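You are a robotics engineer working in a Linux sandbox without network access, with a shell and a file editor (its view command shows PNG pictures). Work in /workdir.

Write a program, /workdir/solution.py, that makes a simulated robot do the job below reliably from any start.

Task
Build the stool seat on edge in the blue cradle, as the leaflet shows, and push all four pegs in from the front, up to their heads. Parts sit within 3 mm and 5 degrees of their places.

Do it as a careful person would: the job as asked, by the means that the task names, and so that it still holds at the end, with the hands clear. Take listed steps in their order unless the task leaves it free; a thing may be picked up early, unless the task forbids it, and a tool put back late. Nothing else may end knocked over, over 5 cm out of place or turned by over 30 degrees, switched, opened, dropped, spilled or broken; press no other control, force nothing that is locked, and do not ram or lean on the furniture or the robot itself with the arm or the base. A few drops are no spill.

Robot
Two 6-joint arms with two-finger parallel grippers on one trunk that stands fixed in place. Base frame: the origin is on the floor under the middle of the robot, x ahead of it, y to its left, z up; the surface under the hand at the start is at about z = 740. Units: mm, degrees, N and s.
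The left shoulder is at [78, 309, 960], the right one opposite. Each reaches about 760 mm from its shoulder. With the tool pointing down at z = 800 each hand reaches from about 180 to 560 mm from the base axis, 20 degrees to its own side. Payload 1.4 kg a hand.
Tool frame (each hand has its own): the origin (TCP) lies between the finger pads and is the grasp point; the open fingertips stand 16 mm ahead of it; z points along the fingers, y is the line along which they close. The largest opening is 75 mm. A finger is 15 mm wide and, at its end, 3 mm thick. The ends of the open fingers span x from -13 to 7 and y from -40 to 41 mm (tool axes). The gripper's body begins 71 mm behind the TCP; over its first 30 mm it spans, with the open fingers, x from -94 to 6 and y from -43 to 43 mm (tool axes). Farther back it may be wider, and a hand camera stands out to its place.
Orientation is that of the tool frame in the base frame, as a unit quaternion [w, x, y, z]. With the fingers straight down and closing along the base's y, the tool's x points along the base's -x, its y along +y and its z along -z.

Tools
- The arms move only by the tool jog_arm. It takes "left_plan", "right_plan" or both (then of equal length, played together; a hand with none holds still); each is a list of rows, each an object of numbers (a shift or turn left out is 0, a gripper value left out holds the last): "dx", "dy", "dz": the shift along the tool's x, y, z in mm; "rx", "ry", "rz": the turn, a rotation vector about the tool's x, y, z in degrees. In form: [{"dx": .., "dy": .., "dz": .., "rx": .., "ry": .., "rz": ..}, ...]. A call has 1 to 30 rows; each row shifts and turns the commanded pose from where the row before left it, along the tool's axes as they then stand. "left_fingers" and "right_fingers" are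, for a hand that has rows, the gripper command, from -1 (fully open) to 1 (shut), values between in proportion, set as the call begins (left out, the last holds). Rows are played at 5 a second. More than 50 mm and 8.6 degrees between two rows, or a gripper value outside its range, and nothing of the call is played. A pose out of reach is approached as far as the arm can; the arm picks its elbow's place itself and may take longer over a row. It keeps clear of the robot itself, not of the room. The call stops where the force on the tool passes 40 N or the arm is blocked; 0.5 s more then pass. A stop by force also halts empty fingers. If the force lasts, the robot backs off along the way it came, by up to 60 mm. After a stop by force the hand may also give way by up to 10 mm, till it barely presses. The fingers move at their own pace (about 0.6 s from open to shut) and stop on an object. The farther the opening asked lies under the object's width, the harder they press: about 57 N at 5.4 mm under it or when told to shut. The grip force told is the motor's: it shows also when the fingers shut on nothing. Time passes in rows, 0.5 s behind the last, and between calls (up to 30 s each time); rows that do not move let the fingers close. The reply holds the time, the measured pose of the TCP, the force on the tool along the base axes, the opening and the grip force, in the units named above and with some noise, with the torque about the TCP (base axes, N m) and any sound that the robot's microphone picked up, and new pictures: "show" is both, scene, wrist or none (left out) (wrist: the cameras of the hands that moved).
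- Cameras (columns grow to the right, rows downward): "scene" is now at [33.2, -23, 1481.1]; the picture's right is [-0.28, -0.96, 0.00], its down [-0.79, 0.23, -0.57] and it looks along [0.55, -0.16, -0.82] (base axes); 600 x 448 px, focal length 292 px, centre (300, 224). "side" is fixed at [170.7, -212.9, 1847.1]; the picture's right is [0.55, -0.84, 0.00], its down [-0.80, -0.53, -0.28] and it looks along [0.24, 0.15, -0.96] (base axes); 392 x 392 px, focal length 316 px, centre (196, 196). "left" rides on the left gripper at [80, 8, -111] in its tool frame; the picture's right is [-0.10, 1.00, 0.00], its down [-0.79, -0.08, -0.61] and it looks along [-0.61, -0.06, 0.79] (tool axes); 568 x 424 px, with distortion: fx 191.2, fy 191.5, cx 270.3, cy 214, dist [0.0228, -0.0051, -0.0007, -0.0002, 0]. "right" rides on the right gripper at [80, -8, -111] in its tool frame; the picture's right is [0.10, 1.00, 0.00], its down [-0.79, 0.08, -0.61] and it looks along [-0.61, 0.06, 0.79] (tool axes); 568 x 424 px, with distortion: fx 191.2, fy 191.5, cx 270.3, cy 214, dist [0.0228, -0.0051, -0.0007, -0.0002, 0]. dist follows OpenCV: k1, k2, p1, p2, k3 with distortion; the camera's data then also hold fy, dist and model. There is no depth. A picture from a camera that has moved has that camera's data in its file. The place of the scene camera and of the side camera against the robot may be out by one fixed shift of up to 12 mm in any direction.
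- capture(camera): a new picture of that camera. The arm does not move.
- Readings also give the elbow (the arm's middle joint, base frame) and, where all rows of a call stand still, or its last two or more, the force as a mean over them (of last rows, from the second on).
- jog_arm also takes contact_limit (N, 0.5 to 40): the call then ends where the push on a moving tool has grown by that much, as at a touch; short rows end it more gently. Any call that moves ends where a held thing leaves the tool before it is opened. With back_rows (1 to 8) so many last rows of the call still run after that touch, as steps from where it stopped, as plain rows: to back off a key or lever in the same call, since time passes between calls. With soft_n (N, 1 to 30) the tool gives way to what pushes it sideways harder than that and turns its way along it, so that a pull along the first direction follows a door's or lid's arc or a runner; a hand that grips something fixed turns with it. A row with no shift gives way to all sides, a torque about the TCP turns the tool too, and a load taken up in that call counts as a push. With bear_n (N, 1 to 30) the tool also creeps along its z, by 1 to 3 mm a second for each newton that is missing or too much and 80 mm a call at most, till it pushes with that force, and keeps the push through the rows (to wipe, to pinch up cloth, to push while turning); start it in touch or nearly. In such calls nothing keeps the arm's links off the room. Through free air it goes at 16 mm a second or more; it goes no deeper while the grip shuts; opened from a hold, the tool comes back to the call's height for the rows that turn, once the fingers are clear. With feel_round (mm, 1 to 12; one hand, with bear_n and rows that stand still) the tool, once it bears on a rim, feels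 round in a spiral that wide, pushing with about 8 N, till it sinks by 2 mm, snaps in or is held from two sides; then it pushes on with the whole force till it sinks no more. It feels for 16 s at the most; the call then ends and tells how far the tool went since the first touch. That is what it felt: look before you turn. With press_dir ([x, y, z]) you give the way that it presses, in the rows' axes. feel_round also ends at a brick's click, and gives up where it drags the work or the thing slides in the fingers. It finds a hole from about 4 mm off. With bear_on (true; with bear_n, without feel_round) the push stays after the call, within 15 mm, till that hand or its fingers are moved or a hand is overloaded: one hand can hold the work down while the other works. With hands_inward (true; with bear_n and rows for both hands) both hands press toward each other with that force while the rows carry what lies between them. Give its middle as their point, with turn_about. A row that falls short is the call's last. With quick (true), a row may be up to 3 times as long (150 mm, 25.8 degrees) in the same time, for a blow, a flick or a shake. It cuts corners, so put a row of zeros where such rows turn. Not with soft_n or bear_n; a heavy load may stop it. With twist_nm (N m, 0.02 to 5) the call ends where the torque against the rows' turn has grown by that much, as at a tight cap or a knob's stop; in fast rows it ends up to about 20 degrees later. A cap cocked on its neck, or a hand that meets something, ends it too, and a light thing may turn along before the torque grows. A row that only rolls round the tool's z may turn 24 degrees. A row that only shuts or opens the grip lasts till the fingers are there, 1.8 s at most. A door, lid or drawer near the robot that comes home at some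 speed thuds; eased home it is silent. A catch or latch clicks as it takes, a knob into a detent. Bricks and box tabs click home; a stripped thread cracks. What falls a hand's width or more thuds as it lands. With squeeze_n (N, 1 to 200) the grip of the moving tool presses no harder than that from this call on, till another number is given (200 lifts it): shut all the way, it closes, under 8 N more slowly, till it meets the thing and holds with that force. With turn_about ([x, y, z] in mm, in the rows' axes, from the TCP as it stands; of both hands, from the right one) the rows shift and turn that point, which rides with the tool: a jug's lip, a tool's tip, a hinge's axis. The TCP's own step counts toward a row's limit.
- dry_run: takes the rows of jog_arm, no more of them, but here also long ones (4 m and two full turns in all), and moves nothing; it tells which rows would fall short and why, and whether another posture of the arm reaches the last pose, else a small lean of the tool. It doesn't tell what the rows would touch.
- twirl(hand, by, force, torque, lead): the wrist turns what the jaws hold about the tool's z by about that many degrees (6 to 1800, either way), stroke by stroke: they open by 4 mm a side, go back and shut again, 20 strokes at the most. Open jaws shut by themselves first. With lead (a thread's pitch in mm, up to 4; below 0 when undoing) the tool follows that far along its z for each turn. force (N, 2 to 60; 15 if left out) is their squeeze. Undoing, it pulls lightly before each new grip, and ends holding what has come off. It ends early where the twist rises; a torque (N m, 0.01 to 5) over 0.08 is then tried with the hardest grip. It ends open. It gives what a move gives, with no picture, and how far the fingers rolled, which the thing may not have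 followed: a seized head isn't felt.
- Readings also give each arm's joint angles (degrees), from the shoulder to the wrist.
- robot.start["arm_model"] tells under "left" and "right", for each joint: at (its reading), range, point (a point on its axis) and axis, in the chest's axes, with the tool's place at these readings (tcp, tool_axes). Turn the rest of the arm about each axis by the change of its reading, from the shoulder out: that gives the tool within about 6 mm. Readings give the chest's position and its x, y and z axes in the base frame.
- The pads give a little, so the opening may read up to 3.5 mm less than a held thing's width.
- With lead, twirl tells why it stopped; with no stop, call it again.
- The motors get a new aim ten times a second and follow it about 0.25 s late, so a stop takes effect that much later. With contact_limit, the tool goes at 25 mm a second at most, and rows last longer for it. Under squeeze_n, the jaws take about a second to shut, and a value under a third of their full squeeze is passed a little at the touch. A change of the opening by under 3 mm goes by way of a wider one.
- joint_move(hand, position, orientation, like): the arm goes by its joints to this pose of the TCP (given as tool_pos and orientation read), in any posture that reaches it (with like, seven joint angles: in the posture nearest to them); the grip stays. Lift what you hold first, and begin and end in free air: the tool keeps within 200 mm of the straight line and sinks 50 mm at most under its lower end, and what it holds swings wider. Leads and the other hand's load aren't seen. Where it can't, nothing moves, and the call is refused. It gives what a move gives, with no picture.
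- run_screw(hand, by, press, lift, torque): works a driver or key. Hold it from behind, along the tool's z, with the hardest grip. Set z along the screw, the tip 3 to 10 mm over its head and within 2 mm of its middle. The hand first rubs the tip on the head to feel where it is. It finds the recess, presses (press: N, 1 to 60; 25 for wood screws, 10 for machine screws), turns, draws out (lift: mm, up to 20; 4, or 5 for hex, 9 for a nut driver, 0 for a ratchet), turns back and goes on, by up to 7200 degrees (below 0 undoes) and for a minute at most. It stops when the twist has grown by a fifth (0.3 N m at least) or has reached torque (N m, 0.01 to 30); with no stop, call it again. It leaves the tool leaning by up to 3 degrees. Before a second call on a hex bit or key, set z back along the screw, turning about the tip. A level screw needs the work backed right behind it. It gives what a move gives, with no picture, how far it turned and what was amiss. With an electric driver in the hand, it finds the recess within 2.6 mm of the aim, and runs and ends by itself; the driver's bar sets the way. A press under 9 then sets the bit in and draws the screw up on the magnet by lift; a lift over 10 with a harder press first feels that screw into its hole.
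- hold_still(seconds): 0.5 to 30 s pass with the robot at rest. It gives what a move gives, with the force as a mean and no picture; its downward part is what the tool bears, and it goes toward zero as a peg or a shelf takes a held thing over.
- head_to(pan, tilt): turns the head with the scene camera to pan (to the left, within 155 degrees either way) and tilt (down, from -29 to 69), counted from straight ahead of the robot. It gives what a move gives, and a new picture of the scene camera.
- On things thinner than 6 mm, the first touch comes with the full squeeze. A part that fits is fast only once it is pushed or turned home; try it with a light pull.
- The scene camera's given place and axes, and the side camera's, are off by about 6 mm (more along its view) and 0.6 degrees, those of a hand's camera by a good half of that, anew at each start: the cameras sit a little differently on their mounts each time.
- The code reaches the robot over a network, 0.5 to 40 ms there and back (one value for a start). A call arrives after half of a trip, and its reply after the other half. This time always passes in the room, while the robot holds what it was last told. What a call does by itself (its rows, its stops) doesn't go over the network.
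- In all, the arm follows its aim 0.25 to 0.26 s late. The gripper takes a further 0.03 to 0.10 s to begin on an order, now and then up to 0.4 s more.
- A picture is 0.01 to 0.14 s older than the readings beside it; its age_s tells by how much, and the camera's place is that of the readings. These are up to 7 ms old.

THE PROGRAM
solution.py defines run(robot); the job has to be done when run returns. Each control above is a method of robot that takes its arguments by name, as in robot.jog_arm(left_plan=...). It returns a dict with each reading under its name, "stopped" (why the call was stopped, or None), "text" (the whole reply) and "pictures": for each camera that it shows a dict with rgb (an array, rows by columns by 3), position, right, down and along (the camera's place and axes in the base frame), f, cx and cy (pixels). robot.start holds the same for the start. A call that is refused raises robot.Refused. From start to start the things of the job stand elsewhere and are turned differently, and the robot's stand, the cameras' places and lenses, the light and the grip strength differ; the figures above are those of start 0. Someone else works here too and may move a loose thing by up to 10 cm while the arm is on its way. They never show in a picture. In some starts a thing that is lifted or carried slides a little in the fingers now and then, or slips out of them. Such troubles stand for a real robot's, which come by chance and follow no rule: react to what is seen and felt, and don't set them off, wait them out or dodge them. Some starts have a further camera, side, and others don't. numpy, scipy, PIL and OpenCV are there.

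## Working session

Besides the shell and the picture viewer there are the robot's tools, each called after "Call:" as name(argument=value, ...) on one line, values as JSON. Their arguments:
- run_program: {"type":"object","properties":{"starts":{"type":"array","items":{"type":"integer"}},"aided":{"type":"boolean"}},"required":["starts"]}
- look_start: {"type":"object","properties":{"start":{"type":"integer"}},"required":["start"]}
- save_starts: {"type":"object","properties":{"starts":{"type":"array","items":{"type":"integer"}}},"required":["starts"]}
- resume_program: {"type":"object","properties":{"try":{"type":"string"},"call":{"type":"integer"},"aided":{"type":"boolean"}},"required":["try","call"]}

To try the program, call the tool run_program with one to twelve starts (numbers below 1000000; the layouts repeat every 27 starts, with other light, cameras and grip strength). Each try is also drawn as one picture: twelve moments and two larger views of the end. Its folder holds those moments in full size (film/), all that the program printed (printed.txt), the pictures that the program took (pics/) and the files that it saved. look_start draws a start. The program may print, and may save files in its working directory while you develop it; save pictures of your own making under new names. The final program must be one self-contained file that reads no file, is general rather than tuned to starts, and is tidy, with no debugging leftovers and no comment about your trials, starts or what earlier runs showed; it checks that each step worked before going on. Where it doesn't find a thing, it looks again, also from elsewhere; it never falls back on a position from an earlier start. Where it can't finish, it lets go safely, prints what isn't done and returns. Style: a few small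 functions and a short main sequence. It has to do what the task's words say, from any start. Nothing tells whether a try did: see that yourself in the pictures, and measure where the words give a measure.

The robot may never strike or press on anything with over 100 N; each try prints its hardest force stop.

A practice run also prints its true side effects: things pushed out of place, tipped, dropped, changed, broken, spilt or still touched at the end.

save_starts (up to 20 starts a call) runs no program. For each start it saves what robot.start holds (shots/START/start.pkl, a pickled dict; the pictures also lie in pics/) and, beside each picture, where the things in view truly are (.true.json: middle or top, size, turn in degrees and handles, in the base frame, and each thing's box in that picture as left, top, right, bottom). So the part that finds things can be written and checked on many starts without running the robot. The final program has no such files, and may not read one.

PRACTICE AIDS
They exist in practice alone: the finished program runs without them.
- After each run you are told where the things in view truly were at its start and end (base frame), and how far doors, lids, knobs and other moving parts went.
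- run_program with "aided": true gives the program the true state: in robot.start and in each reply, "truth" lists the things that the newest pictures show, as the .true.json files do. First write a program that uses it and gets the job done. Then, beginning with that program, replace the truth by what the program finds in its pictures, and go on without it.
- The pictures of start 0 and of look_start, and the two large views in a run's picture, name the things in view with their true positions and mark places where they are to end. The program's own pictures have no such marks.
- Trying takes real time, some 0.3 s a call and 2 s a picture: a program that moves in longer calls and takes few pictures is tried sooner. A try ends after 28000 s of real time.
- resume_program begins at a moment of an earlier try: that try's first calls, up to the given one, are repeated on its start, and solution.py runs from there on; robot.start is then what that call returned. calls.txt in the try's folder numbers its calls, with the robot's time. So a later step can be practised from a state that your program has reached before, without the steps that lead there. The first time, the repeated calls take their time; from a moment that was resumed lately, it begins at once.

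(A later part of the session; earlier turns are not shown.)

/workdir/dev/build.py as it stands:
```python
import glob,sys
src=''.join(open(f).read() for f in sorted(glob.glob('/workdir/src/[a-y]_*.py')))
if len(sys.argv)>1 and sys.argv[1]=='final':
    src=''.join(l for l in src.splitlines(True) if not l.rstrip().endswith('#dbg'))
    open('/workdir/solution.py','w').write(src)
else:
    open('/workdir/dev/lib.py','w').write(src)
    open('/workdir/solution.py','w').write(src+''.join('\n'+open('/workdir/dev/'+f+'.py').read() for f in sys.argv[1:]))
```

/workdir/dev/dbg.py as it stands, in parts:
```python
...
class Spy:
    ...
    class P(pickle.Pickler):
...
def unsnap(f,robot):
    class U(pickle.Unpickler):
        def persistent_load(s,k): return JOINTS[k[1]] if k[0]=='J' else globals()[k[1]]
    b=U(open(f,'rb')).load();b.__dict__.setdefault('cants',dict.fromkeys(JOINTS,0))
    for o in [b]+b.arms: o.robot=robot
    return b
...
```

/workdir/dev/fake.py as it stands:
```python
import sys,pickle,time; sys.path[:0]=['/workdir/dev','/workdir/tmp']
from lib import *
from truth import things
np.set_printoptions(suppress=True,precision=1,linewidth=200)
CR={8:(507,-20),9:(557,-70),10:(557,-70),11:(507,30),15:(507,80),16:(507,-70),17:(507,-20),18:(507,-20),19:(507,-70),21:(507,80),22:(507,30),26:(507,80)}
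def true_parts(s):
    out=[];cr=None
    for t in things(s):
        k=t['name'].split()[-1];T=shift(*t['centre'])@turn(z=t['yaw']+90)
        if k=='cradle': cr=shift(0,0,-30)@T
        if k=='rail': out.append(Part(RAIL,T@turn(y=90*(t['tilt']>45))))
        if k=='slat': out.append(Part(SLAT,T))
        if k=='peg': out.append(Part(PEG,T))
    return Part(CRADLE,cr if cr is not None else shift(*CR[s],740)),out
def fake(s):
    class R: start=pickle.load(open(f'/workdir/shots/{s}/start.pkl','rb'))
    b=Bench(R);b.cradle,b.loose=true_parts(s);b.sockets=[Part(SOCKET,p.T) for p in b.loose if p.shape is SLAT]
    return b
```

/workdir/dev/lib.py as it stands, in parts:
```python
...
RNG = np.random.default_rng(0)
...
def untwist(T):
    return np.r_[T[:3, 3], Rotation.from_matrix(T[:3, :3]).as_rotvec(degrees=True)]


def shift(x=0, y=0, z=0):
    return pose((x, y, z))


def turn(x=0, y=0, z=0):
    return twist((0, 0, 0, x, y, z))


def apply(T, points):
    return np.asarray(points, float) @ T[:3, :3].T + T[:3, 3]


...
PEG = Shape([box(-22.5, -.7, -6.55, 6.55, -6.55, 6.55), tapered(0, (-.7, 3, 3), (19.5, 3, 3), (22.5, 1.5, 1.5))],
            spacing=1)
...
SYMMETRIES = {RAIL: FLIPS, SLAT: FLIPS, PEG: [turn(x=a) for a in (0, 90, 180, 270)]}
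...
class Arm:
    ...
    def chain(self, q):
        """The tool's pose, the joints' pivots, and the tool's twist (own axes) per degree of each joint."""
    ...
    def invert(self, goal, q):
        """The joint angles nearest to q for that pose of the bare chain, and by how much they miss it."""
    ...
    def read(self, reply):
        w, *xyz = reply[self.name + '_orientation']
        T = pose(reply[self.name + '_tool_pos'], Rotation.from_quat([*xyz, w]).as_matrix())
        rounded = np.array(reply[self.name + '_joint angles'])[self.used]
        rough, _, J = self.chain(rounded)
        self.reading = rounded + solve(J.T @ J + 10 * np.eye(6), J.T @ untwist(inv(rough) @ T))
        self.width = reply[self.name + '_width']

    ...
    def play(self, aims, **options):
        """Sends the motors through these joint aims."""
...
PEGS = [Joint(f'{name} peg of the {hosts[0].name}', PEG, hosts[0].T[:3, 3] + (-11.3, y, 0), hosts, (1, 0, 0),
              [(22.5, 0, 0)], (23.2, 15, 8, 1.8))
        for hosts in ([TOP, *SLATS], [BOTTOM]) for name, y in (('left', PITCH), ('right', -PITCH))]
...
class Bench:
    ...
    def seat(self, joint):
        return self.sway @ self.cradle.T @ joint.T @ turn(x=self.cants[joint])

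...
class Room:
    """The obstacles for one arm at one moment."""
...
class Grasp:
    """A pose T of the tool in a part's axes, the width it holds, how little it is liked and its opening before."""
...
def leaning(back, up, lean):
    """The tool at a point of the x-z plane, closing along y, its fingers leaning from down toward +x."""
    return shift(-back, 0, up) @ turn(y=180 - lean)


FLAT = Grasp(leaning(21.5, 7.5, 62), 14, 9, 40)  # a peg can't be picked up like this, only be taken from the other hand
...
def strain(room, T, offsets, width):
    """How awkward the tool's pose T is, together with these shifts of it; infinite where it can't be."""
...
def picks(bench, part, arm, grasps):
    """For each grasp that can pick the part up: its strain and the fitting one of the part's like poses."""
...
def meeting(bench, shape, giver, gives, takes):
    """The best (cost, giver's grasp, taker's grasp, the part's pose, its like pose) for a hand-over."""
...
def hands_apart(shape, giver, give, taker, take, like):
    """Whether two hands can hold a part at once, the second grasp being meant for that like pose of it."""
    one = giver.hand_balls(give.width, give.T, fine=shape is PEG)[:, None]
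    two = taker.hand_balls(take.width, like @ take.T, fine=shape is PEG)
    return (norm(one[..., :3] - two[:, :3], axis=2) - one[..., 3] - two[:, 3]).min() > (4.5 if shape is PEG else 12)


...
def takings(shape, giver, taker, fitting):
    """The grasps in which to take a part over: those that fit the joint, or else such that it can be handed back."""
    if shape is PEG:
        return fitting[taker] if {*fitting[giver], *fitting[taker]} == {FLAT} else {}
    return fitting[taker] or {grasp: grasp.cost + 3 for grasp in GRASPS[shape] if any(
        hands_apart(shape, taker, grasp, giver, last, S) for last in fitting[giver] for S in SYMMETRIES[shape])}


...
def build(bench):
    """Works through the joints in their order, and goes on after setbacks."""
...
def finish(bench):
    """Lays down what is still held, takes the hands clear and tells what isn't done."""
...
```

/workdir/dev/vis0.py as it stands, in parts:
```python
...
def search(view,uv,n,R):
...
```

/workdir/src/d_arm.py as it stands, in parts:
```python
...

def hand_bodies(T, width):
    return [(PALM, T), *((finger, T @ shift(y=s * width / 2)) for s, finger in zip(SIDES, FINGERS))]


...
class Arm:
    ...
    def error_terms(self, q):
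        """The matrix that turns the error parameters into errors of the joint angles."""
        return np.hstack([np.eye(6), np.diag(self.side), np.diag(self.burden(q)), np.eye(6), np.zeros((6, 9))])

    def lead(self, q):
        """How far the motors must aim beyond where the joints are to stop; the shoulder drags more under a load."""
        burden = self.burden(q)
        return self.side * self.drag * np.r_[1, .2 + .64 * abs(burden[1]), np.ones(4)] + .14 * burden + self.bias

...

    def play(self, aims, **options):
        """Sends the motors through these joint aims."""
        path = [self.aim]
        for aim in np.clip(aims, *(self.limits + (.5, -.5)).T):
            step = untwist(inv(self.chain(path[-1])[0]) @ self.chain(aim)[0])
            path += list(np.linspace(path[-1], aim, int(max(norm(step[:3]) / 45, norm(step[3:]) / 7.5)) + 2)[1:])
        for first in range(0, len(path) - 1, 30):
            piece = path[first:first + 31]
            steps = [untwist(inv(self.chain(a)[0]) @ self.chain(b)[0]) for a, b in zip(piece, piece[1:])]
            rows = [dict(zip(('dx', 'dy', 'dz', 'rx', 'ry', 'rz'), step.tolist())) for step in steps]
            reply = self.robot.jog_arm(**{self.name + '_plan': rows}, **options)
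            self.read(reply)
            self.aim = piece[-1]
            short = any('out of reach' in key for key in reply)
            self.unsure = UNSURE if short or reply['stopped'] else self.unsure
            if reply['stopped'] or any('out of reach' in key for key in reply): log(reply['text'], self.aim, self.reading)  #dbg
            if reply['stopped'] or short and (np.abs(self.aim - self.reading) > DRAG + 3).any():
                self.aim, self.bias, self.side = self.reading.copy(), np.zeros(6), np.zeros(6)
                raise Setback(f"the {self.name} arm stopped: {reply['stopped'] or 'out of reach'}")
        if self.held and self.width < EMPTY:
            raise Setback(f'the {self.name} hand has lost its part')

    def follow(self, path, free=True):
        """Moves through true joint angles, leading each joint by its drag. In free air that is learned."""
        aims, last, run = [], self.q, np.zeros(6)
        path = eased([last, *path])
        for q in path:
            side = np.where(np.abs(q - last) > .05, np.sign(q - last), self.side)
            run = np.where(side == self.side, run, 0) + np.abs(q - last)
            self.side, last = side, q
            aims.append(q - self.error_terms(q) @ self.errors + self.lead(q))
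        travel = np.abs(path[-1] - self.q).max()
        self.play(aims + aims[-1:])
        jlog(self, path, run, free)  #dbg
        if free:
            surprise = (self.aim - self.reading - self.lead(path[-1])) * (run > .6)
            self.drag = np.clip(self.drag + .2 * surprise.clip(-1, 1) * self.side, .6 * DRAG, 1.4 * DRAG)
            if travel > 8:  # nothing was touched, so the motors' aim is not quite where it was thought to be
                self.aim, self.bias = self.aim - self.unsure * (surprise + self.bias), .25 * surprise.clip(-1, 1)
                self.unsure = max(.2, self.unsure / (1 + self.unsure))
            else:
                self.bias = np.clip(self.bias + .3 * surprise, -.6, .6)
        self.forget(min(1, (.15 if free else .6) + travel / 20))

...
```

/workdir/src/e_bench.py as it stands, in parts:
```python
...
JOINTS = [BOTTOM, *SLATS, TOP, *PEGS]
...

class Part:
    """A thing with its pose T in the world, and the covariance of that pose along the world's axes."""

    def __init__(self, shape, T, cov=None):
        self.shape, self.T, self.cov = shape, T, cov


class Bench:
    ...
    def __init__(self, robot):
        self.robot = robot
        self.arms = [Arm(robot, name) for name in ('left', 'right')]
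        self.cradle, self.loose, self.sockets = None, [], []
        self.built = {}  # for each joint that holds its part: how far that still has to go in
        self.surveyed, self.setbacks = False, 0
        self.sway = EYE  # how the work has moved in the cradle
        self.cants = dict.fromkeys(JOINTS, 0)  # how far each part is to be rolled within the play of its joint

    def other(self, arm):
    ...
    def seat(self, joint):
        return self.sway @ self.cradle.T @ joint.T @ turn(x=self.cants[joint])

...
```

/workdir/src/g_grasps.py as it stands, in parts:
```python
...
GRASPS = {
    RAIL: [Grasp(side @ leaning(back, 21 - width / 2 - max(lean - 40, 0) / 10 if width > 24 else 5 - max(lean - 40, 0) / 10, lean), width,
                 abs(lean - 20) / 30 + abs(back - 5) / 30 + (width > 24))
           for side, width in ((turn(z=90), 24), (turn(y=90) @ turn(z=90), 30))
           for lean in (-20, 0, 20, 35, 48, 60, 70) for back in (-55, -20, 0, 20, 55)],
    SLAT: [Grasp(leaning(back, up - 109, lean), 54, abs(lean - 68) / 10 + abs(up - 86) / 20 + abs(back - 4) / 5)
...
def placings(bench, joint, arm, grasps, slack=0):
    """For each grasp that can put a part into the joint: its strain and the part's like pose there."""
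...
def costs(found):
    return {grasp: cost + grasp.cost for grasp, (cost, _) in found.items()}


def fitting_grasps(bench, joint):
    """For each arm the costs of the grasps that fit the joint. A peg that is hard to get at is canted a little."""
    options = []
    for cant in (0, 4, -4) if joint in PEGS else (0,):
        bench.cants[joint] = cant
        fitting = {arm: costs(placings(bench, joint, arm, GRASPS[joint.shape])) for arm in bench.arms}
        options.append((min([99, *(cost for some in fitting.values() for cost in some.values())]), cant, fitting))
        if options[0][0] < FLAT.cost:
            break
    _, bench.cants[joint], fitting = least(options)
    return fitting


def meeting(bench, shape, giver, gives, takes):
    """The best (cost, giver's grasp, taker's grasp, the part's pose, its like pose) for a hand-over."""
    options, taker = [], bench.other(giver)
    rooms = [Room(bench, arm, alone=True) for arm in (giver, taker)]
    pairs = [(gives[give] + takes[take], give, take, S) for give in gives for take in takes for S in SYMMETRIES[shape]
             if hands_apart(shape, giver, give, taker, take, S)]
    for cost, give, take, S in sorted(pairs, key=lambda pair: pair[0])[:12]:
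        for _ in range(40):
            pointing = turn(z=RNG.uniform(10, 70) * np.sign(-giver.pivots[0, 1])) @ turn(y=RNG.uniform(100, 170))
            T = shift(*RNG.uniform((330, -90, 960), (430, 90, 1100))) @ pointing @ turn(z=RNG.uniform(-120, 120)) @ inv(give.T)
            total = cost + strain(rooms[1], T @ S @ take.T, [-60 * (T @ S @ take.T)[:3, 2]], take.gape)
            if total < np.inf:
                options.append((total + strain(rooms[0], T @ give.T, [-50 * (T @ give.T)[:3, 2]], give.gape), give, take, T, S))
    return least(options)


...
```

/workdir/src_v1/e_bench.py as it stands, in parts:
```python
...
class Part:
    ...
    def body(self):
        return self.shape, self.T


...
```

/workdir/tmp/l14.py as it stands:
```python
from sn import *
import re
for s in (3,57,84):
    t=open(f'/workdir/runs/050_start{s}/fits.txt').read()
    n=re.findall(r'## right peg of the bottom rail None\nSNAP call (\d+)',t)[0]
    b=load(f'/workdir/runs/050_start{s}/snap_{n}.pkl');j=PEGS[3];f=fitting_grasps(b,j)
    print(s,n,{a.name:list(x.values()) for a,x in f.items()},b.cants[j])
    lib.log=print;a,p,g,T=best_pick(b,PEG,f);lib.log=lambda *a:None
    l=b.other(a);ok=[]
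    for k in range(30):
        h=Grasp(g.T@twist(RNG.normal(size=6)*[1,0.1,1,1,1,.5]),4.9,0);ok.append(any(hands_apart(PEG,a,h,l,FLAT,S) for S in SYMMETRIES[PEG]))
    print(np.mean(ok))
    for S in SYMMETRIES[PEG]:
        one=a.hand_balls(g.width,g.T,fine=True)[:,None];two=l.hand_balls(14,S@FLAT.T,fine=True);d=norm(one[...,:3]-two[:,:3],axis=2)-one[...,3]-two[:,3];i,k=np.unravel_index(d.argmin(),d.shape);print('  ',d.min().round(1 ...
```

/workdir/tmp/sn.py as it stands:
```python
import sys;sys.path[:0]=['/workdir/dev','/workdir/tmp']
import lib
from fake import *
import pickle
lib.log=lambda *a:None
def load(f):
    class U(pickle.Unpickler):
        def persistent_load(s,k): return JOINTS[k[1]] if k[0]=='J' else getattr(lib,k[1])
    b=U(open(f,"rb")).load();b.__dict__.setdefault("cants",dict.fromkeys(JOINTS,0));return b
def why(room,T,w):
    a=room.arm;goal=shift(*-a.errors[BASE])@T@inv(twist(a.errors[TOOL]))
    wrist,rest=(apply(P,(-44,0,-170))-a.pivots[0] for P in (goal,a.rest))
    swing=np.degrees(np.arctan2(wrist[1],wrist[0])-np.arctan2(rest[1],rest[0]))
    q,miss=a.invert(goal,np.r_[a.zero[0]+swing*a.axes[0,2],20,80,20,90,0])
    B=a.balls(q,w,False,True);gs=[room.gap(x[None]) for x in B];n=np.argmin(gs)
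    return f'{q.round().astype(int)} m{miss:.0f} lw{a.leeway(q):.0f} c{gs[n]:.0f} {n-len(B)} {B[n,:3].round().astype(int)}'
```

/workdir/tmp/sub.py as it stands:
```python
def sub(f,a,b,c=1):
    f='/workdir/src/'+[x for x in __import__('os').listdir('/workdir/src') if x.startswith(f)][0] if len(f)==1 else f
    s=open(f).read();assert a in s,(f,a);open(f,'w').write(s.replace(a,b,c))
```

```bash
cd /workdir; export OMP_NUM_THREADS=1 OPENBLAS_NUM_THREADS=1; grep -n FLAT src/*; PYTHONPATH=tmp python3 - <<'E'
from sub import sub
sub('g',"FLAT = Grasp(leaning(21.5, 7.5, 62), 14, 9, 40)  # a peg can't be picked up like this, only be taken from the other hand",
"# A peg can't be picked up in these grasps, only be taken from the other hand.\nFLAT = [Grasp(leaning(21.5, 7.5, lean), 14, 9, 40) for lean in (61, 62.5, 64)]")
sub('g',"Grasp(leaning(-17, 14.5, -30), 6, 8, 32), FLAT],  # by its shaft","Grasp(leaning(-17, 14.5, -30), 6, 8, 32)]  # by its shaft\n    + FLAT,")
sub('g',"options[0][0] < FLAT.cost","options[0][0] < FLAT[0].cost")
sub('h',"if {*fitting[giver], *fitting[taker]} == {FLAT} else","if {*fitting[giver], *fitting[taker]} <= {*FLAT} else")
E
python3 dev/build.py dbg; cd tmp; sed -i '/l=b.other(a);ok/,$d' l14.py; python3 l14.py; cat > ../dev/xr.py <<'E'
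def run(robot):
    robot=Spy(robot);plan=eval(open('/workdir/tmp/resume').read())
    f=min(plan,key=lambda f:abs(plan[f]-robot.start['t']))
    bench=unsnap('/workdir/runs/'+f,robot);bench.setbacks=2
    build(bench);finish(bench)
E
for p in 3:422 57:368 84:493; do s=${p%:*};n=${p#*:}; grep "call $n " ../runs/050_start$s/fits.txt; done
```

```text
src/g_grasps.py:21:FLAT = Grasp(leaning(21.5, 7.5, 62), 14, 9, 40)  # a peg can't be picked up like this, only be taken from the other hand
src/g_grasps.py:34:    + [Grasp(leaning(-11.5, 10.5, 0), 6, 8, 32), Grasp(leaning(-17, 14.5, -30), 6, 8, 32), FLAT],  # by its shaft
src/g_grasps.py:113:        if options[0][0] < FLAT.cost:
src/h_steps.py:244:        return fitting[taker] if {*fitting[giver], *fitting[taker]} == {FLAT} else {}
3 422 {'left': [np.float64(14.799352389313867), np.float64(12.534288711917954)], 'right': []} -4
pick 25.6 right [ 203.2 -446.   755. ] [  17.     0.    14.5   -0.  -150.    -0. ]
57 368 {'left': [np.float64(13.03541769818054), np.float64(11.924815652790592)], 'right': []} -4
pick 20.9 right [ 184.1 -454.1  754.9] [  17.     0.    14.5   -0.  -150.    -0. ]
84 493 {'left': [], 'right': []} 0
pick 8.7 right [ 196.8 -450.6  755.3] [  17.     0.    14.5   -0.  -150.    -0. ]
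  call 422 jog_arm t=1024.8  [] w=74.8,0.2 
  call 368 jog_arm t=899.5  [] w=74.9,0.2 
  call 493 jog_arm t=1244.6  [] w=75.2,0.1 
```

```bash
cd /workdir; export OMP_NUM_THREADS=1 OPENBLAS_NUM_THREADS=1; PYTHONPATH=tmp python3 - <<'E'
from sub import sub
sub('g',"for lean in (61, 62.5, 64)]","for lean in (61, 62, 63, 64)]")
sub('d','''[(-44, 0, -120, 35), (-44, 0, -155, 33), (10, 0, -130, 14), (35, 0, -130, 14),
                         (60, 0, -125, 14)])''','''[(-44, 0, -120, 35), (-44, 0, -155, 30), (10, 0, -130, 10), (35, 0, -130, 10), (60, 0, -125, 10)])''')
sub('e','''# The robot's own body as boxes: pedestal, plate, the head's pole and the arms' feet.
TRUNK = [[(-200, -205, 0), (158, 205, 808)], [(-200, -425, 808), (156, 425, 882)], [(-200, -90, 882), (55, 90, 1600)],
         [(0, 240, 882), (135, 360, 1000)], [(0, -360, 882), (135, -240, 1000)]]''','''# The robot's own body as boxes: pedestal, plate, a margin before it, the head's pole and the shoulders.
TRUNK = [[(-200, -205, 0), (158, 205, 808)], [(-200, -425, 808), (156, 425, 882)], [(0, -425, 835), (163, 425, 862)],
         [(-200, -90, 882), (55, 90, 1600)], [(0, 240, 882), (135, 360, 1000)], [(0, -360, 882), (135, -240, 1000)]]''')
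E
python3 dev/build.py dbg xr; cd tmp; python3 l14.py; echo "{'050_start3/snap_422.pkl':1024.8,'050_start57/snap_368.pkl':899.5,'050_start84/snap_493.pkl':1244.6}" > resume
```

```text
3 422 {'left': [np.float64(13.842781979203124), np.float64(12.534288711917954)], 'right': []} -4
pick 24.6 right [ 203.2 -446.   755. ] [  17.     0.    14.5   -0.  -150.    -0. ]
57 368 {'left': [np.float64(13.756299787427658), np.float64(12.435822603885448), np.float64(11.924815652790592)], 'right': []} -4
pick 20.9 right [ 184.1 -454.1  754.9] [  17.     0.    14.5   -0.  -150.    -0. ]
84 493 {'left': [np.float64(14.996951684788208), np.float64(13.185448983245369)], 'right': []} -4
pick 23.8 right [ 196.8 -450.6  755.3] [  17.     0.    14.5   -0.  -150.    -0. ]
```

Call:
resume_program(try="050_start57", call=368, aided=true)

```text
start 57: the program ran to its end; ended at 1084 s after 67 calls; force stops 0; side effects: none; picture: runs/052_start57/film.png
truly, at the start (base frame, mm): seat slat middle [512.0, -15.0, 859.0], turned -135.0 degrees; seat slat middle [569.0, -72.0, 859.0], turned -135.0 degrees; seat slat middle [625.0, -128.0, 859.0], turned -135.0 degrees; mortised rail middle [116.0, -720.0, 755.0], turned -52.0 degrees; square peg middle [456.0, -114.0, 756.0], turned -135.0 degrees; square peg middle [199.0, -451.0, 756.0], turned -133.0 degrees; mortised rail middle [355.0, -548.0, 764.0], turned -120.0 degrees; square peg middle [527.0, -185.0, 756.0], turned -135.0 degrees; square peg middle [272.0, -518.0, 756.0], turned -133.0 degrees; seat cradle middle [380.0, -337.0, 770.0], turned -135.0 degrees; parts board middle [191.0, -532.0, 744.0], turned -133.0 degrees; seat leaflet middle [585.0, -542.0, 873.0], turned -135.0 degrees; parts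 board middle [537.0, -103.0, 759.0], turned -135.0 degrees
truly, at the end (base frame, mm): seat slat middle [431.0, -287.0, 884.0], turned -135.0 degrees; seat slat middle [380.0, -338.0, 884.0], turned -135.0 degrees; seat slat middle [329.0, -389.0, 884.0], turned -135.0 degrees; mortised rail middle [380.0, -338.0, 789.0], turned 45.0 degrees; square peg middle [320.0, -381.0, 979.0], turned -135.0 degrees; square peg middle [410.0, -155.0, 747.0], turned 166.0 degrees; mortised rail middle [380.0, -338.0, 979.0], turned 45.0 degrees; square peg middle [422.0, -279.0, 979.0], turned -135.0 degrees; square peg middle [423.0, -278.0, 789.0], turned -135.0 degrees; parts board middle [191.0, -532.0, 744.0], turned -133.0 degrees; seat cradle middle [380.0, -337.0, 770.0], turned -135.0 degrees; seat leaflet middle [585.0, -542.0, 873.0], turned -135.0 degrees
right peg of the bottom rail: the left arm stopped: out of reach
right peg of the bottom rail: the left arm stopped: out of reach
right peg of the bottom rail: the left arm stopped: out of reach
right peg of the bottom rail: the left arm stopped: out of reach
Not done: right peg of the bottom rail.
```

```bash
cd /workdir; grep -vE "^(left|right)_(ft|torque|width|gripper|orient|elbow)|^chest|^ *File|^t:|^ *[~^]*$|joints allow|^[0-9]+ (fixed|part)" runs/052_start57/fits.txt | cut -c1-200 | sed -n 30,110p
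```

```text
     r e=[ 0.   -0.33 -0.32  0.08  0.28 -0.14] side=[ 1 -1  1 -1 -1  1] run=[71.6 32.2 21.9 64.5 38.1 89.7] -> [ 0.9 -0.2  3.8]
  call 15 jog_arm t=949.9  [] w=75.0,5.0 
5 held q0.81 w30 [ 0.2 -0.1  0.2 -0.2 -0.  -0.1]
  call 16 jog_arm t=951.7  [] w=40.2,5.0 
  call 17 jog_arm t=956.1  [] w=40.2,5.0 
     l e=[-0.05  0.06 -0.09 -0.36  0.16  0.05] side=[ 1  1  1 -1 -1  1] run=[54.6  4.6  2.2 49.8 54.6 31.4] -> [1.8 0.1 0.4]
  call 18 jog_arm t=956.9  [] w=40.2,5.0 
sight True 0.68 [ 399.08   -0.23 1040.23] [2.33 4.27 0.68 1.5  1.4  2.48]
  call 19 jog_arm t=960.1  [] w=40.2,5.0 
     l e=[-0.04 -0.1   0.02  0.06  0.23 -0.17] side=[ 1  1  1 -1  1  1] run=[5.  5.  0.8 6.9 2.5 5. ] -> [0.5 0.7 0.1]
  call 20 jog_arm t=960.9  [] w=40.2,5.0 
sight True 0.74 [ 398.27   -1.57 1040.31] [1.77 3.17 0.41 1.19 1.21 1.24]
miss [-0.   1.8 -1.9 -0.5 -0.2  0.3]
  call 21 jog_arm t=963.0  [] w=13.0,5.0 
  call 22 jog_arm t=964.0  [] w=13.0,5.0 
  call 23 jog_arm t=965.5  [] w=13.0,35.2 
  call 24 jog_arm t=969.1  [] w=13.0,35.2 
     r e=[ 0.11  0.06 -0.27  0.06 -0.09 -0.58] side=[-1 -1  1  1 -1 -1] run=[5.3 6.8 0.9 8.8 3.9 4.5] -> [-0.3  0.9  1. ]
  call 25 jog_arm t=969.9  [] w=13.0,35.2 
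8 held q0.78 w18 [0.1 0.5 0.3 0.1 0.2 0. ]
taken [0.  0.5 1.6 0.1 0.3 0. ]
  call 26 jog_arm t=977.5  [] w=13.0,35.2 
  call 27 jog_arm t=980.0  [] w=13.0,35.2 
     r e=[ 0.06  0.11  0.32 -0.4   0.08  0.08] side=[-1  1  1  1  1  1] run=[54.5 21.7 12.8 56.5 42.   8.4] -> [ 0.5 -0.2 -1.9]
effort 1.9 False
  call 28 jog_arm t=984.6  [] w=12.9,35.2 
     l e=[-0.13 -0.19  0.27  0.1   0.   -0.16] side=[ 1  1 -1 -1  1  1] run=[54.8 56.5 36.3 31.8 77.5 12. ] -> [ 1.3  1.5 -0. ]
  call 29 jog_arm t=986.1  [] w=12.9,75.0 
  call 30 jog_arm t=992.0  [] w=12.9,75.0 
     r e=[ 0.03  0.2  -0.69  0.38  0.06 -0.47] side=[-1 -1  1 -1 -1 -1] run=[29.5 20.  49.3 37.3 43.4 29.5] -> [ 0.8 -2.4  2. ]
  call 31 jog_arm t=992.8  [] w=12.9,75.0 
9 near q0.60 w129 [-0.2  0.  -1.2 -0.2  0.5  0.1]
  call 32 jog_arm t=994.0  [] w=12.9,75.0 
10 near q0.72 w72 [-1.4 -1.8 -0.4  0.3 -0.1 -0.4]
9 SLID q0.79 w21 [ 1.2 -0.5 -1.1  0.3 -1.6 -0.2]
     l [-46.2   2.1  -2.5   0.2  -1.6  -0.6] [46.2  1.9] sway [-1.   0.2  0.1  0.5]
10 SLID q0.30 w17 [-4.3  0.1 -0.8 -0.6 -3.8 -0.4]
     r [-46.2   2.1  -2.5   0.2  -1.6  -0.6] [46.2  1.9] sway [ 2.4 -1.3  0.5 -0.4]
  call 33 jog_arm t=999.0  ['left hand out of reach, approached as far as the arm can'] w=12.9,75.0 
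left_tool_pos: [277.4, -339.9, 803.9]
left_joint angles: [76.6, 68.0, 0.0, 61.5, -11.0, 116.6, 16.7]
left hand out of reach, approached as far as the arm can: row 1 (row 1: the arm would meet the robot's body; short by 26.0 mm and 1.0 degrees)
right_tool_pos: [208.5, -441.8, 884.3]
right_joint angles: [-69.0, -16.4, 0.0, 145.5, 42.0, 46.1, -60.3]
head pan, tilt: [-34.3, 49.8] [ 74.81  74.17  48.76  -0.87 114.22  16.13] [ 76.59  67.95  61.48 -11.   116.61  16.7 ]
!! t else insert)(bench, joint)
    line_up(bench, joint, arm, eyes)
    arm.settle(short_of(bench, joint, arm, joint.depth + 7), bench.way(joint))
    self.follow([*start[:-1], run_up[0], *run_up, *onward], free=not beyond)
    self.play(aims + aims[-1:])
    raise Setback(f"the {self.name} arm stopped: {reply['stopped'] or 'out of reach'}")
<run_path>.Setback: the left arm stopped: out of reach
  call 34 jog_arm t=1000.4  [] w=12.9,75.0 
  call 35 jog_arm t=1001.1  ['left hand out of reach, approached as far as the arm can'] w=12.9,75.0 
left_tool_pos: [277.2, -340.2, 804.4]
left_joint angles: [76.6, 67.9, 0.0, 61.4, -11.0, 116.6, 16.8]
left hand out of reach, approached as far as the arm can: row 1 (row 1: the arm would meet the robot's body; short by 26.0 mm and 3.0 degrees)
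right_tool_pos: [208.4, -441.7, 884.2]
right_joint angles: [-69.0, -16.4, 0.0, 145.6, 42.0, 46.1, -60.3]
head pan, tilt: [-34.3, 49.8] [ 79.38  59.13  76.17 -19.16 119.63  18.9 ] [ 76.61  67.92  61.44 -10.98 116.6   16.8 ]
## right peg of the bottom rail None
SNAP call 35
effort 2.8 None
  call 36 jog_arm t=1005.2  [] w=12.9,75.0 
     r e=[ 0.23  0.13  0.78 -0.2   0.06  0.19] side=[ 1  1 -1  1  1  1] run=[29.5 19.6 49.1 37.2 43.  29.9] -> [-1.1  2.1 -3.6]
  call 37 jog_arm t=1006.5  [] w=12.9,75.0 
     l e=[ 0.18 -0.1  -1.17  0.89  0.41  0.86] side=[-1  1 -1  1 -1  1] run=[0.3 0.7 3.1 3.7 0.5 0.5] -> [-0.8 -3.6  7. ]
  call 38 jog_arm t=1012.0  [] w=12.9,75.0 
     r e=[ 0.03 -0.11  0.25 -0.55 -0.06 -0.19] side=[-1  1  1 -1 -1 -1] run=[26.7 14.3 31.2 41.3 34.4 13.7] -> [ 0.6 -0.7 -0.6]
  call 39 jog_arm t=1012.8  [] w=12.9,75.0 
11 near q0.69 w154 [-1.5 -0.1 -1.  -0.2  0.8 -0.1]
  call 40 jog_arm t=1013.9  [] w=12.9,75.0 
12 near q0.80 w61 [-0.   0.2 -0.   0.  -0.1 -0.2]
11 held q0.81 w21 [ 0.5  0.  -0.8 -0.  -0.2  0. ]
     l [-42.4  -3.1   6.5  -0.9  -1.5   0.2] [42.4  7.1] sway [-0.4  0.2  0.9  0.8]
12 SLID q0.78 w28 [-3.9 -0.1  3.5  0.2  0.6  0.1]
     r [-37.6  -3.2   8.2  -0.9  -0.9  -0. ] [37.6  8.5] sway [-0.1  0.1 -0.  -0.2]
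  call 41 jog_arm t=1015.3  ['left hand out of reach, approached as far as the arm can'] w=12.9,75.0 
left_tool_pos: [280.3, -345.4, 813.3]
left_joint angles: [76.3, 68.7, 0.0, 57.0, -6.4, 116.5, 18.5]
left hand out of reach, approached as far as the arm can: row 1 (row 1: the arm would meet the robot's body; short by 15.0 mm and 2.0 degrees)
```

```bash
cd /workdir; cat > dev/x13.py <<'E'
import re
def run(robot):
    robot=Spy(robot);b=unsnap('/workdir/runs/052_start57/snap_35.pkl',robot);a,r=b.arms
    for x in b.arms: x.read(robot.start);x.aim=x.reading.copy()
    a.held=None
    def rel(P): return [dict(zip(('dx','dy','dz','rx','ry','rz'),untwist(inv(x)@y).tolist())) for x,y in zip(P,P[1:])]
    T0=a.chain(a.reading)[0]
    def scan(dy,dz):
        xs=np.arange(20,-38,-2);P=[T0]+[shift(x,dy,dz)@T0 for x in xs]
        t=robot.dry_run(left_plan=rel(P))['text'];m=re.search(r'short: row (\d+)[^(]*\(row \d+: ([^;]*); short by ([\d.]+)',t)
        if not m: return 'free'
        k=int(m.group(1))-1;x=xs[k]+float(m.group(3))*(k>0);q=a.invert(shift(x,dy,dz)@T0,a.reading)[0]
        return f'{k}:{x:.0f} {a.chain(q)[1][4].round().astype(int)}'+('' if 'body' in m.group(2) else '?')
    print(T0[:3,3],a.chain(a.reading)[1][3:5].round())
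    for q in (None,[-69,4,96,78,90,-30],[-100,4,96,78,90,-30],[-69,-16,96,78,90,-30],[-69,-16.4,145.5,42,46,-60]):
        if q is not None: r.play([np.array(q,float)]*2)
        print(r.reading.round(),[scan(dy,dz) for dy,dz in ((0,0),(0,-15),(-20,0),(15,0))])
E
python3 dev/build.py dbg x13; sed -n 394,398p runs/052_start57/calls.txt; head -3 runs/052_start57/calls.txt
```

```text
394 977.5 s jog_arm
395 980.0 s jog_arm
396 984.6 s jog_arm
397 986.1 s jog_arm
398 992.0 s jog_arm
1 3.6 s jog_arm
2 7.0 s jog_arm
3 8.0 s head_to
```

Call:
resume_program(try="052_start57", call=396, aided=true)

```text
start 57: the program ran to its end; ended at 993 s after 24 calls; force stops 0; side effects: seat peg is still touched; picture: runs/053_start57/film.png
truly, at the start (base frame, mm): seat slat middle [512.0, -15.0, 859.0], turned -135.0 degrees; seat slat middle [569.0, -72.0, 859.0], turned -135.0 degrees; seat slat middle [625.0, -128.0, 859.0], turned -135.0 degrees; mortised rail middle [116.0, -720.0, 755.0], turned -52.0 degrees; square peg middle [456.0, -114.0, 756.0], turned -135.0 degrees; square peg middle [199.0, -451.0, 756.0], turned -133.0 degrees; mortised rail middle [355.0, -548.0, 764.0], turned -120.0 degrees; square peg middle [527.0, -185.0, 756.0], turned -135.0 degrees; square peg middle [272.0, -518.0, 756.0], turned -133.0 degrees; seat cradle middle [380.0, -337.0, 770.0], turned -135.0 degrees; parts board middle [191.0, -532.0, 744.0], turned -133.0 degrees; seat leaflet middle [585.0, -542.0, 873.0], turned -135.0 degrees; parts board middle [537.0, -103.0, 759.0], turned -135.0 degrees
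truly, at the end (base frame, mm): seat slat middle [431.0, -287.0, 884.0], turned -135.0 degrees; seat slat middle [380.0, -338.0, 884.0], turned -135.0 degrees; seat slat middle [329.0, -389.0, 884.0], turned -135.0 degrees; mortised rail middle [380.0, -338.0, 789.0], turned 45.0 degrees; square peg middle [320.0, -381.0, 979.0], turned -135.0 degrees; square peg middle [293.0, -348.0, 786.0], turned -117.0 degrees; mortised rail middle [380.0, -338.0, 979.0], turned 45.0 degrees; square peg middle [422.0, -279.0, 979.0], turned -135.0 degrees; square peg middle [423.0, -278.0, 789.0], turned -135.0 degrees; seat cradle middle [380.0, -337.0, 770.0], turned -135.0 degrees; parts board middle [191.0, -532.0, 744.0], turned -133.0 degrees; parts board middle [536.0, -101.0, 759.0], turned -135.0 degrees; seat leaflet middle [585.0, -542.0, 873.0], turned -135.0 degrees
[ 278.81 -337.9   802.63] [[ 176. -178.  950.]
 [ 195. -259.  949.]]
[-39.   4.  97.  79.  90. -30.] ['free', 'free', 'free', 'free']
[-69.   3.  97.  79.  91. -29.] ['free', 'free', 'free', 'free']
[-100.    2.   97.   79.   92.  -29.] ['free', 'free', 'free', 'free']
[-69. -14.  96.  79.  93. -29.] ['free', 'free', 'free', 'free']
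[-70. -16. 145.  46.  50. -59.] ['free', 'free', 'free', 'free']
```

```bash
cd /workdir; cat > dev/x13.py <<'E'
import re
def run(robot):
    robot=Spy(robot);b=unsnap('/workdir/runs/052_start57/snap_35.pkl',robot);a,r=b.arms
    for x in b.arms: x.read(robot.start);x.aim=x.reading.copy()
    a.held=None
    def rel(P): return [dict(zip(('dx','dy','dz','rx','ry','rz'),untwist(inv(x)@y).tolist())) for x,y in zip(P,P[1:])]
    T0=a.chain(a.reading)[0]
    def scan(first,step,show=False):
        P=[T0]+[shift(*np.add(first,np.multiply(step,k)))@T0 for k in range(29)]
        t=robot.dry_run(left_plan=rel(P))['text'];m=re.search(r'short: row (\d+)[^(]*\(row \d+: ([^;]*); short by ([\d.]+)',t)
        if show: print(t[:400])
        if not m: return 'free'
        k=int(m.group(1))-1
        return f'{k}:{np.add(first,np.multiply(step,k))}-{m.group(3)}'+('' if 'body' in m.group(2) else '?')
    print(T0[:3,3],a.chain(a.reading)[1][3:5].round(),a.mount[:3,3],apply(T0,a.mount[:3,3]))
    scan((0,0,0),(0,0,2),True)
    for q in (None,[-69,4,96,78,90,-30],[-69,-16.4,145.5,42,46,-60]):
        if q is not None: r.play([np.array(q,float)]*2)
        print(r.reading.round(),[scan(f,(0,0,2)) for f in ((0,0,0),(10,0,0),(20,0,0),(-10,0,0),(-30,0,0),(0,-20,0),(0,20,0))],[scan((20,0,z),(-2,0,0)) for z in (0,15,30,60,100)])
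E
python3 dev/build.py dbg x13
```

```text
(no output)
```

Call:
resume_program(try="052_start57", call=396, aided=true)

```text
start 57: the program ran to its end; ended at 990 s after 39 calls; force stops 0; side effects: seat peg is still touched; picture: runs/054_start57/film.png
truly, at the start (base frame, mm): seat slat middle [512.0, -15.0, 859.0], turned -135.0 degrees; seat slat middle [569.0, -72.0, 859.0], turned -135.0 degrees; seat slat middle [625.0, -128.0, 859.0], turned -135.0 degrees; mortised rail middle [116.0, -720.0, 755.0], turned -52.0 degrees; square peg middle [456.0, -114.0, 756.0], turned -135.0 degrees; square peg middle [199.0, -451.0, 756.0], turned -133.0 degrees; mortised rail middle [355.0, -548.0, 764.0], turned -120.0 degrees; square peg middle [527.0, -185.0, 756.0], turned -135.0 degrees; square peg middle [272.0, -518.0, 756.0], turned -133.0 degrees; seat cradle middle [380.0, -337.0, 770.0], turned -135.0 degrees; parts board middle [191.0, -532.0, 744.0], turned -133.0 degrees; seat leaflet middle [585.0, -542.0, 873.0], turned -135.0 degrees; parts board middle [537.0, -103.0, 759.0], turned -135.0 degrees
truly, at the end (base frame, mm): seat slat middle [431.0, -287.0, 884.0], turned -135.0 degrees; seat slat middle [380.0, -338.0, 884.0], turned -135.0 degrees; seat slat middle [329.0, -389.0, 884.0], turned -135.0 degrees; mortised rail middle [380.0, -338.0, 789.0], turned 45.0 degrees; square peg middle [320.0, -381.0, 979.0], turned -135.0 degrees; square peg middle [294.0, -348.0, 786.0], turned -118.0 degrees; mortised rail middle [380.0, -338.0, 979.0], turned 45.0 degrees; square peg middle [422.0, -279.0, 979.0], turned -135.0 degrees; square peg middle [423.0, -278.0, 789.0], turned -135.0 degrees; seat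 cradle middle [380.0, -337.0, 770.0], turned -135.0 degrees; parts board middle [191.0, -532.0, 744.0], turned -133.0 degrees; parts board middle [536.0, -101.0, 759.0], turned -135.0 degrees; seat leaflet middle [585.0, -542.0, 873.0], turned -135.0 degrees
[ 278.81 -337.9   802.63] [[ 176. -178.  950.]
 [ 195. -259.  949.]] [  82.13    5.96 -111.33] [ 187.65 -237.03  776.38]
every row is in reach
[-39.   4.  97.  79.  90. -30.] ['free', 'free', 'free', 'free', '0:[-30   0   0]-15.0', 'free', 'free'] ['free', 'free', 'free', '10:[ 0  0 60]-4.0', '12:[ -4   0 100]-4.0']
[-69.   4.  97.  79.  91. -29.] ['free', 'free', 'free', 'free', '0:[-30   0   0]-15.0', 'free', 'free'] ['free', 'free', 'free', '10:[ 0  0 60]-4.0', '12:[ -4   0 100]-4.0']
[-70. -16. 145.  46.  50. -59.] ['free', 'free', 'free', 'free', '0:[-30   0   0]-15.0', 'free', 'free'] ['free', 'free', 'free', '10:[ 0  0 60]-4.0', '12:[ -4   0 100]-4.0']
```

```bash
cd /workdir; export OMP_NUM_THREADS=1 OPENBLAS_NUM_THREADS=1; cp -r src src_v9cant; PYTHONPATH=tmp python3 - <<'E'
from sub import sub
import re
sub('e','''        self.cants = dict.fromkeys(JOINTS, 0)  # how far each part is to be rolled within the play of its joint
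''','')
sub('e',' @ turn(x=self.cants[joint])','')
s=open('src/e_bench.py').read();i=s.index("# The robot's own body as boxes");k=s.index('\n\nclass Part');open('src/e_bench.py','w').write(s[:i]+s[k:])
s=open('src/g_grasps.py').read();i=s.index("def fitting_grasps");k=s.index('def meeting');open('src/g_grasps.py','w').write(s[:i]+'''def fitting_grasps(bench, joint):
    """For each arm the costs of the grasps that fit the joint; with less to spare where none does."""
    for slack in (0, 4):
        fitting = {arm: costs(placings(bench, joint, arm, GRASPS[joint.shape], slack)) for arm in bench.arms}
        if any(fitting.values()):
            break
    return fitting


'''+s[k:])
sub('g',"for lean in (61, 62, 63, 64)]","for lean in (62, 64)]")
sub('d','''

def hand_bodies''','''# The robot's own body as boxes: pedestal, plate, a margin before it, the head's pole and the arms' feet.
TRUNK = np.array([[(-200, -205, 0), (158, 205, 808)], [(-200, -425, 808), (156, 425, 882)],
                  [(0, -425, 835), (168, 425, 862)], [(-200, -90, 882), (55, 90, 1600)],
                  [(0, 240, 882), (120, 360, 1000)], [(0, -360, 882), (120, -240, 1000)]])
BERTH = 38  # the robot does not take a hand's camera nearer to its pedestal and plate


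def hand_bodies''')
sub('d','''    def play(self, aims, **options):''','''    def shy(self, aim):
        """The aim, shifted ahead where its lead would take the camera too near the robot's body."""
        T = self.chain(aim)[0]
        lens = apply(T, self.mount[:3, 3])
        aside = norm((lens - lens.clip(TRUNK[:2, 0], TRUNK[:2, 1]))[:, 1:], axis=1)
        lack = max(TRUNK[:2, 1, 0][aside < BERTH] + np.sqrt(BERTH ** 2 - aside[aside < BERTH] ** 2) - lens[0], default=0)
        return self.invert(shift(x=lack) @ T, aim)[0] if 0 < lack < BERTH else aim

    def play(self, aims, **options):''')
sub('d','aims.append(q - self.error_terms(q) @ self.errors + self.lead(q))','aims.append(self.shy(q - self.error_terms(q) @ self.errors + self.lead(q)))')
E
sed -n 60,75p src/d_arm.py | head -5; python3 dev/build.py dbg xr; cd tmp; sed -i 's/,b.cants\[j\])/)/' l14.py; python3 l14.py
```

```text
        start, model = robot.start, robot.start['arm_model'][name]
        chest = pose(start['chest position'], Rotation.from_matrix(np.transpose(start['chest axes'])).as_matrix())
        self.used = np.diff(model['range'])[:, 0] > 0
        self.zero, self.limits, pivots, axes = (np.array(model[key])[self.used] for key in ('at', 'range', 'point', 'axis'))
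        self.pivots, self.axes = apply(chest, pivots), axes @ chest[:3, :3].T / norm(axes, axis=1)[:, None]
3 422 {'left': [np.float64(12.517949747618989)], 'right': [np.float64(6.405237523861627), np.float64(7.705237523861626), np.float64(8.705237523861626)]}
pick 8.7 right [ 203.2 -446.   755. ] [  17.     0.    14.5   -0.  -150.    -0. ]
57 368 {'left': [np.float64(13.912379409191786)], 'right': []}
pick 8.6 right [ 184.1 -454.1  754.9] [  17.     0.    14.5   -0.  -150.    -0. ]
84 493 {'left': [np.float64(12.00681267555742)], 'right': [np.float64(6.312309105323303), np.float64(7.612309105323303), np.float64(8.612309105323302)]}
pick 8.7 right [ 196.8 -450.6  755.3] [  17.     0.    14.5   -0.  -150.    -0. ]
```

```bash
cd /workdir/tmp; export OMP_NUM_THREADS=1 OPENBLAS_NUM_THREADS=1; cat > l15.py <<'E'
from sn import *
b=load(f'/workdir/runs/050_start57/snap_368.pkl');j=PEGS[3];f=fitting_grasps(b,j);l,r=b.arms
print([(untwist(g.T),g.width,g.cost,c) for g,c in f[l].items()])
for g in FLAT: print([placings(b,j,l,[g],s).get(g,(-1,))[0] for s in (0,4)])
room=Room(b,l,more=[(PEG,b.seat(j))],floor=0,alone=True)
for g in FLAT: print(*[why(room,b.seat(j)@shift(x=-t)@g.T,20) for t in (0,4,40,48)],sep=' | ')
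E
python3 l15.py
```

```text
[(array([-21.5,   0. ,   7.5,   0. , 116. ,   0. ]), 14, 9, np.float64(13.912379409191786))]
[-1, np.float64(5.28347072157838)]
[np.float64(4.912379409191787), np.float64(2.47443174035051)]
[ 75  90  18  13 116  15] m2 lw2 c2 -249 [ 283 -374  788] | [ 75  89  20  12 117  16] m0 lw7 c3 -145 [ 301 -365  782] | [ 77  72  54  -4 118  17] m0 lw44 c13 -10 [ 167 -248  826] | [ 77  70  58  -6 118  17] m0 lw46 c9 -12 [ 172 -253  908]
[ 75  88  24   8 117  15] m0 lw13 c1 -148 [ 313 -372  800] | [ 75  85  30   4 117  15] m0 lw27 c3 -145 [ 302 -366  783] | [ 77  72  57  -9 119  16] m0 lw45 c9 -2 [ 155 -183  943] | [ 77  70  60 -11 119  16] m0 lw47 c5 -12 [ 169 -250  903]
```

```bash
cd /workdir/tmp; export OMP_NUM_THREADS=1 OPENBLAS_NUM_THREADS=1; cat > l15.py <<'E'
from sn import *
b=load(f'/workdir/runs/050_start57/snap_368.pkl');j=PEGS[3];f=fitting_grasps(b,j);l,r=b.arms
p=b.loose[0];print(len(b.loose),p.T[:3,3]);some=picks(b,p,r,GRASPS[PEG]);print([(untwist(g.T).round(),c) for g,c in costs(some).items()])
for g in some: print([hands_apart(PEG,r,g,l,FLAT[1],S) for S in SYMMETRIES[PEG]])
tk=takings(PEG,r,l,f);print(tk)
for k in range(6):
    m=meeting(b,PEG,r,costs(some),tk);print(m and m[0])
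E
python3 l15.py
```

```text
1 [ 184.1 -454.1  754.9]
[(array([  17.,    0.,   14.,   -0., -150.,   -0.]), np.float64(8.649791686825008))]
[np.True_, np.True_, np.True_, np.True_]
{<lib.Grasp object at 0x7f608f06b250>: np.float64(13.912379409191786)}
None
24.162040198302982
22.904422494726436
25.54920962272826
23.48302971625463
23.618087198601717
```

```bash
cd /workdir; export OMP_NUM_THREADS=1 OPENBLAS_NUM_THREADS=1; PYTHONPATH=tmp python3 - <<'E'
from sub import sub
sub('g','''    for cost, give, take, S in sorted(pairs, key=lambda pair: pair[0])[:12]:
        for _ in range(40):
            pointing = turn(z=RNG.uniform(10, 70) * np.sign(-giver.pivots[0, 1])) @ turn(y=RNG.uniform(100, 170))
            T = shift(*RNG.uniform((330, -90, 960), (430, 90, 1100))) @ pointing @ turn(z=RNG.uniform(-120, 120)) @ inv(give.T)
            total = cost + strain(rooms[1], T @ S @ take.T, [-60 * (T @ S @ take.T)[:3, 2]], take.gape)
            if total < np.inf:
                options.append((total + strain(rooms[0], T @ give.T, [-50 * (T @ give.T)[:3, 2]], give.gape), give, take, T, S))
''','''    for cost, give, take, S in itertools.islice(itertools.cycle(sorted(pairs, key=lambda pair: pair[0])[:12]), 480):
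        pointing = turn(z=RNG.uniform(10, 70) * np.sign(-giver.pivots[0, 1])) @ turn(y=RNG.uniform(100, 170))
        T = shift(*RNG.uniform((330, -90, 960), (430, 90, 1100))) @ pointing @ turn(z=RNG.uniform(-120, 120)) @ inv(give.T)
        cost += strain(rooms[1], T @ S @ take.T, [-60 * (T @ S @ take.T)[:3, 2]], take.gape)
        if cost < np.inf:
            options.append((cost + strain(rooms[0], T @ give.T, [-50 * (T @ give.T)[:3, 2]], give.gape), give, take, T, S))
''')
E
python3 dev/build.py dbg xr
```

```text
(no output)
```

Call:
resume_program(try="050_start57", call=368, aided=true)

```text
start 57: the program ran to its end; ended at 1080 s after 63 calls; force stops 0; side effects: none; picture: runs/055_start57/film.png
truly, at the start (base frame, mm): seat slat middle [512.0, -15.0, 859.0], turned -135.0 degrees; seat slat middle [569.0, -72.0, 859.0], turned -135.0 degrees; seat slat middle [625.0, -128.0, 859.0], turned -135.0 degrees; mortised rail middle [116.0, -720.0, 755.0], turned -52.0 degrees; square peg middle [456.0, -114.0, 756.0], turned -135.0 degrees; square peg middle [199.0, -451.0, 756.0], turned -133.0 degrees; mortised rail middle [355.0, -548.0, 764.0], turned -120.0 degrees; square peg middle [527.0, -185.0, 756.0], turned -135.0 degrees; square peg middle [272.0, -518.0, 756.0], turned -133.0 degrees; seat cradle middle [380.0, -337.0, 770.0], turned -135.0 degrees; parts board middle [191.0, -532.0, 744.0], turned -133.0 degrees; seat leaflet middle [585.0, -542.0, 873.0], turned -135.0 degrees; parts board middle [537.0, -103.0, 759.0], turned -135.0 degrees
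truly, at the end (base frame, mm): seat slat middle [431.0, -287.0, 884.0], turned -135.0 degrees; seat slat middle [380.0, -338.0, 884.0], turned -135.0 degrees; seat slat middle [329.0, -389.0, 884.0], turned -135.0 degrees; mortised rail middle [380.0, -338.0, 789.0], turned 45.0 degrees; square peg middle [321.0, -381.0, 979.0], turned -135.0 degrees; square peg middle [321.0, -381.0, 789.0], turned -45.0 degrees; mortised rail middle [380.0, -338.0, 979.0], turned 45.0 degrees; square peg middle [422.0, -279.0, 979.0], turned -135.0 degrees; square peg middle [423.0, -279.0, 789.0], turned -135.0 degrees; parts board middle [191.0, -532.0, 744.0], turned -133.0 degrees; seat cradle middle [380.0, -337.0, 770.0], turned -135.0 degrees; seat leaflet middle [585.0, -542.0, 873.0], turned -135.0 degrees
rpbr 5.8; rpbr 0.2; The seat is built and all four pegs are home.
```

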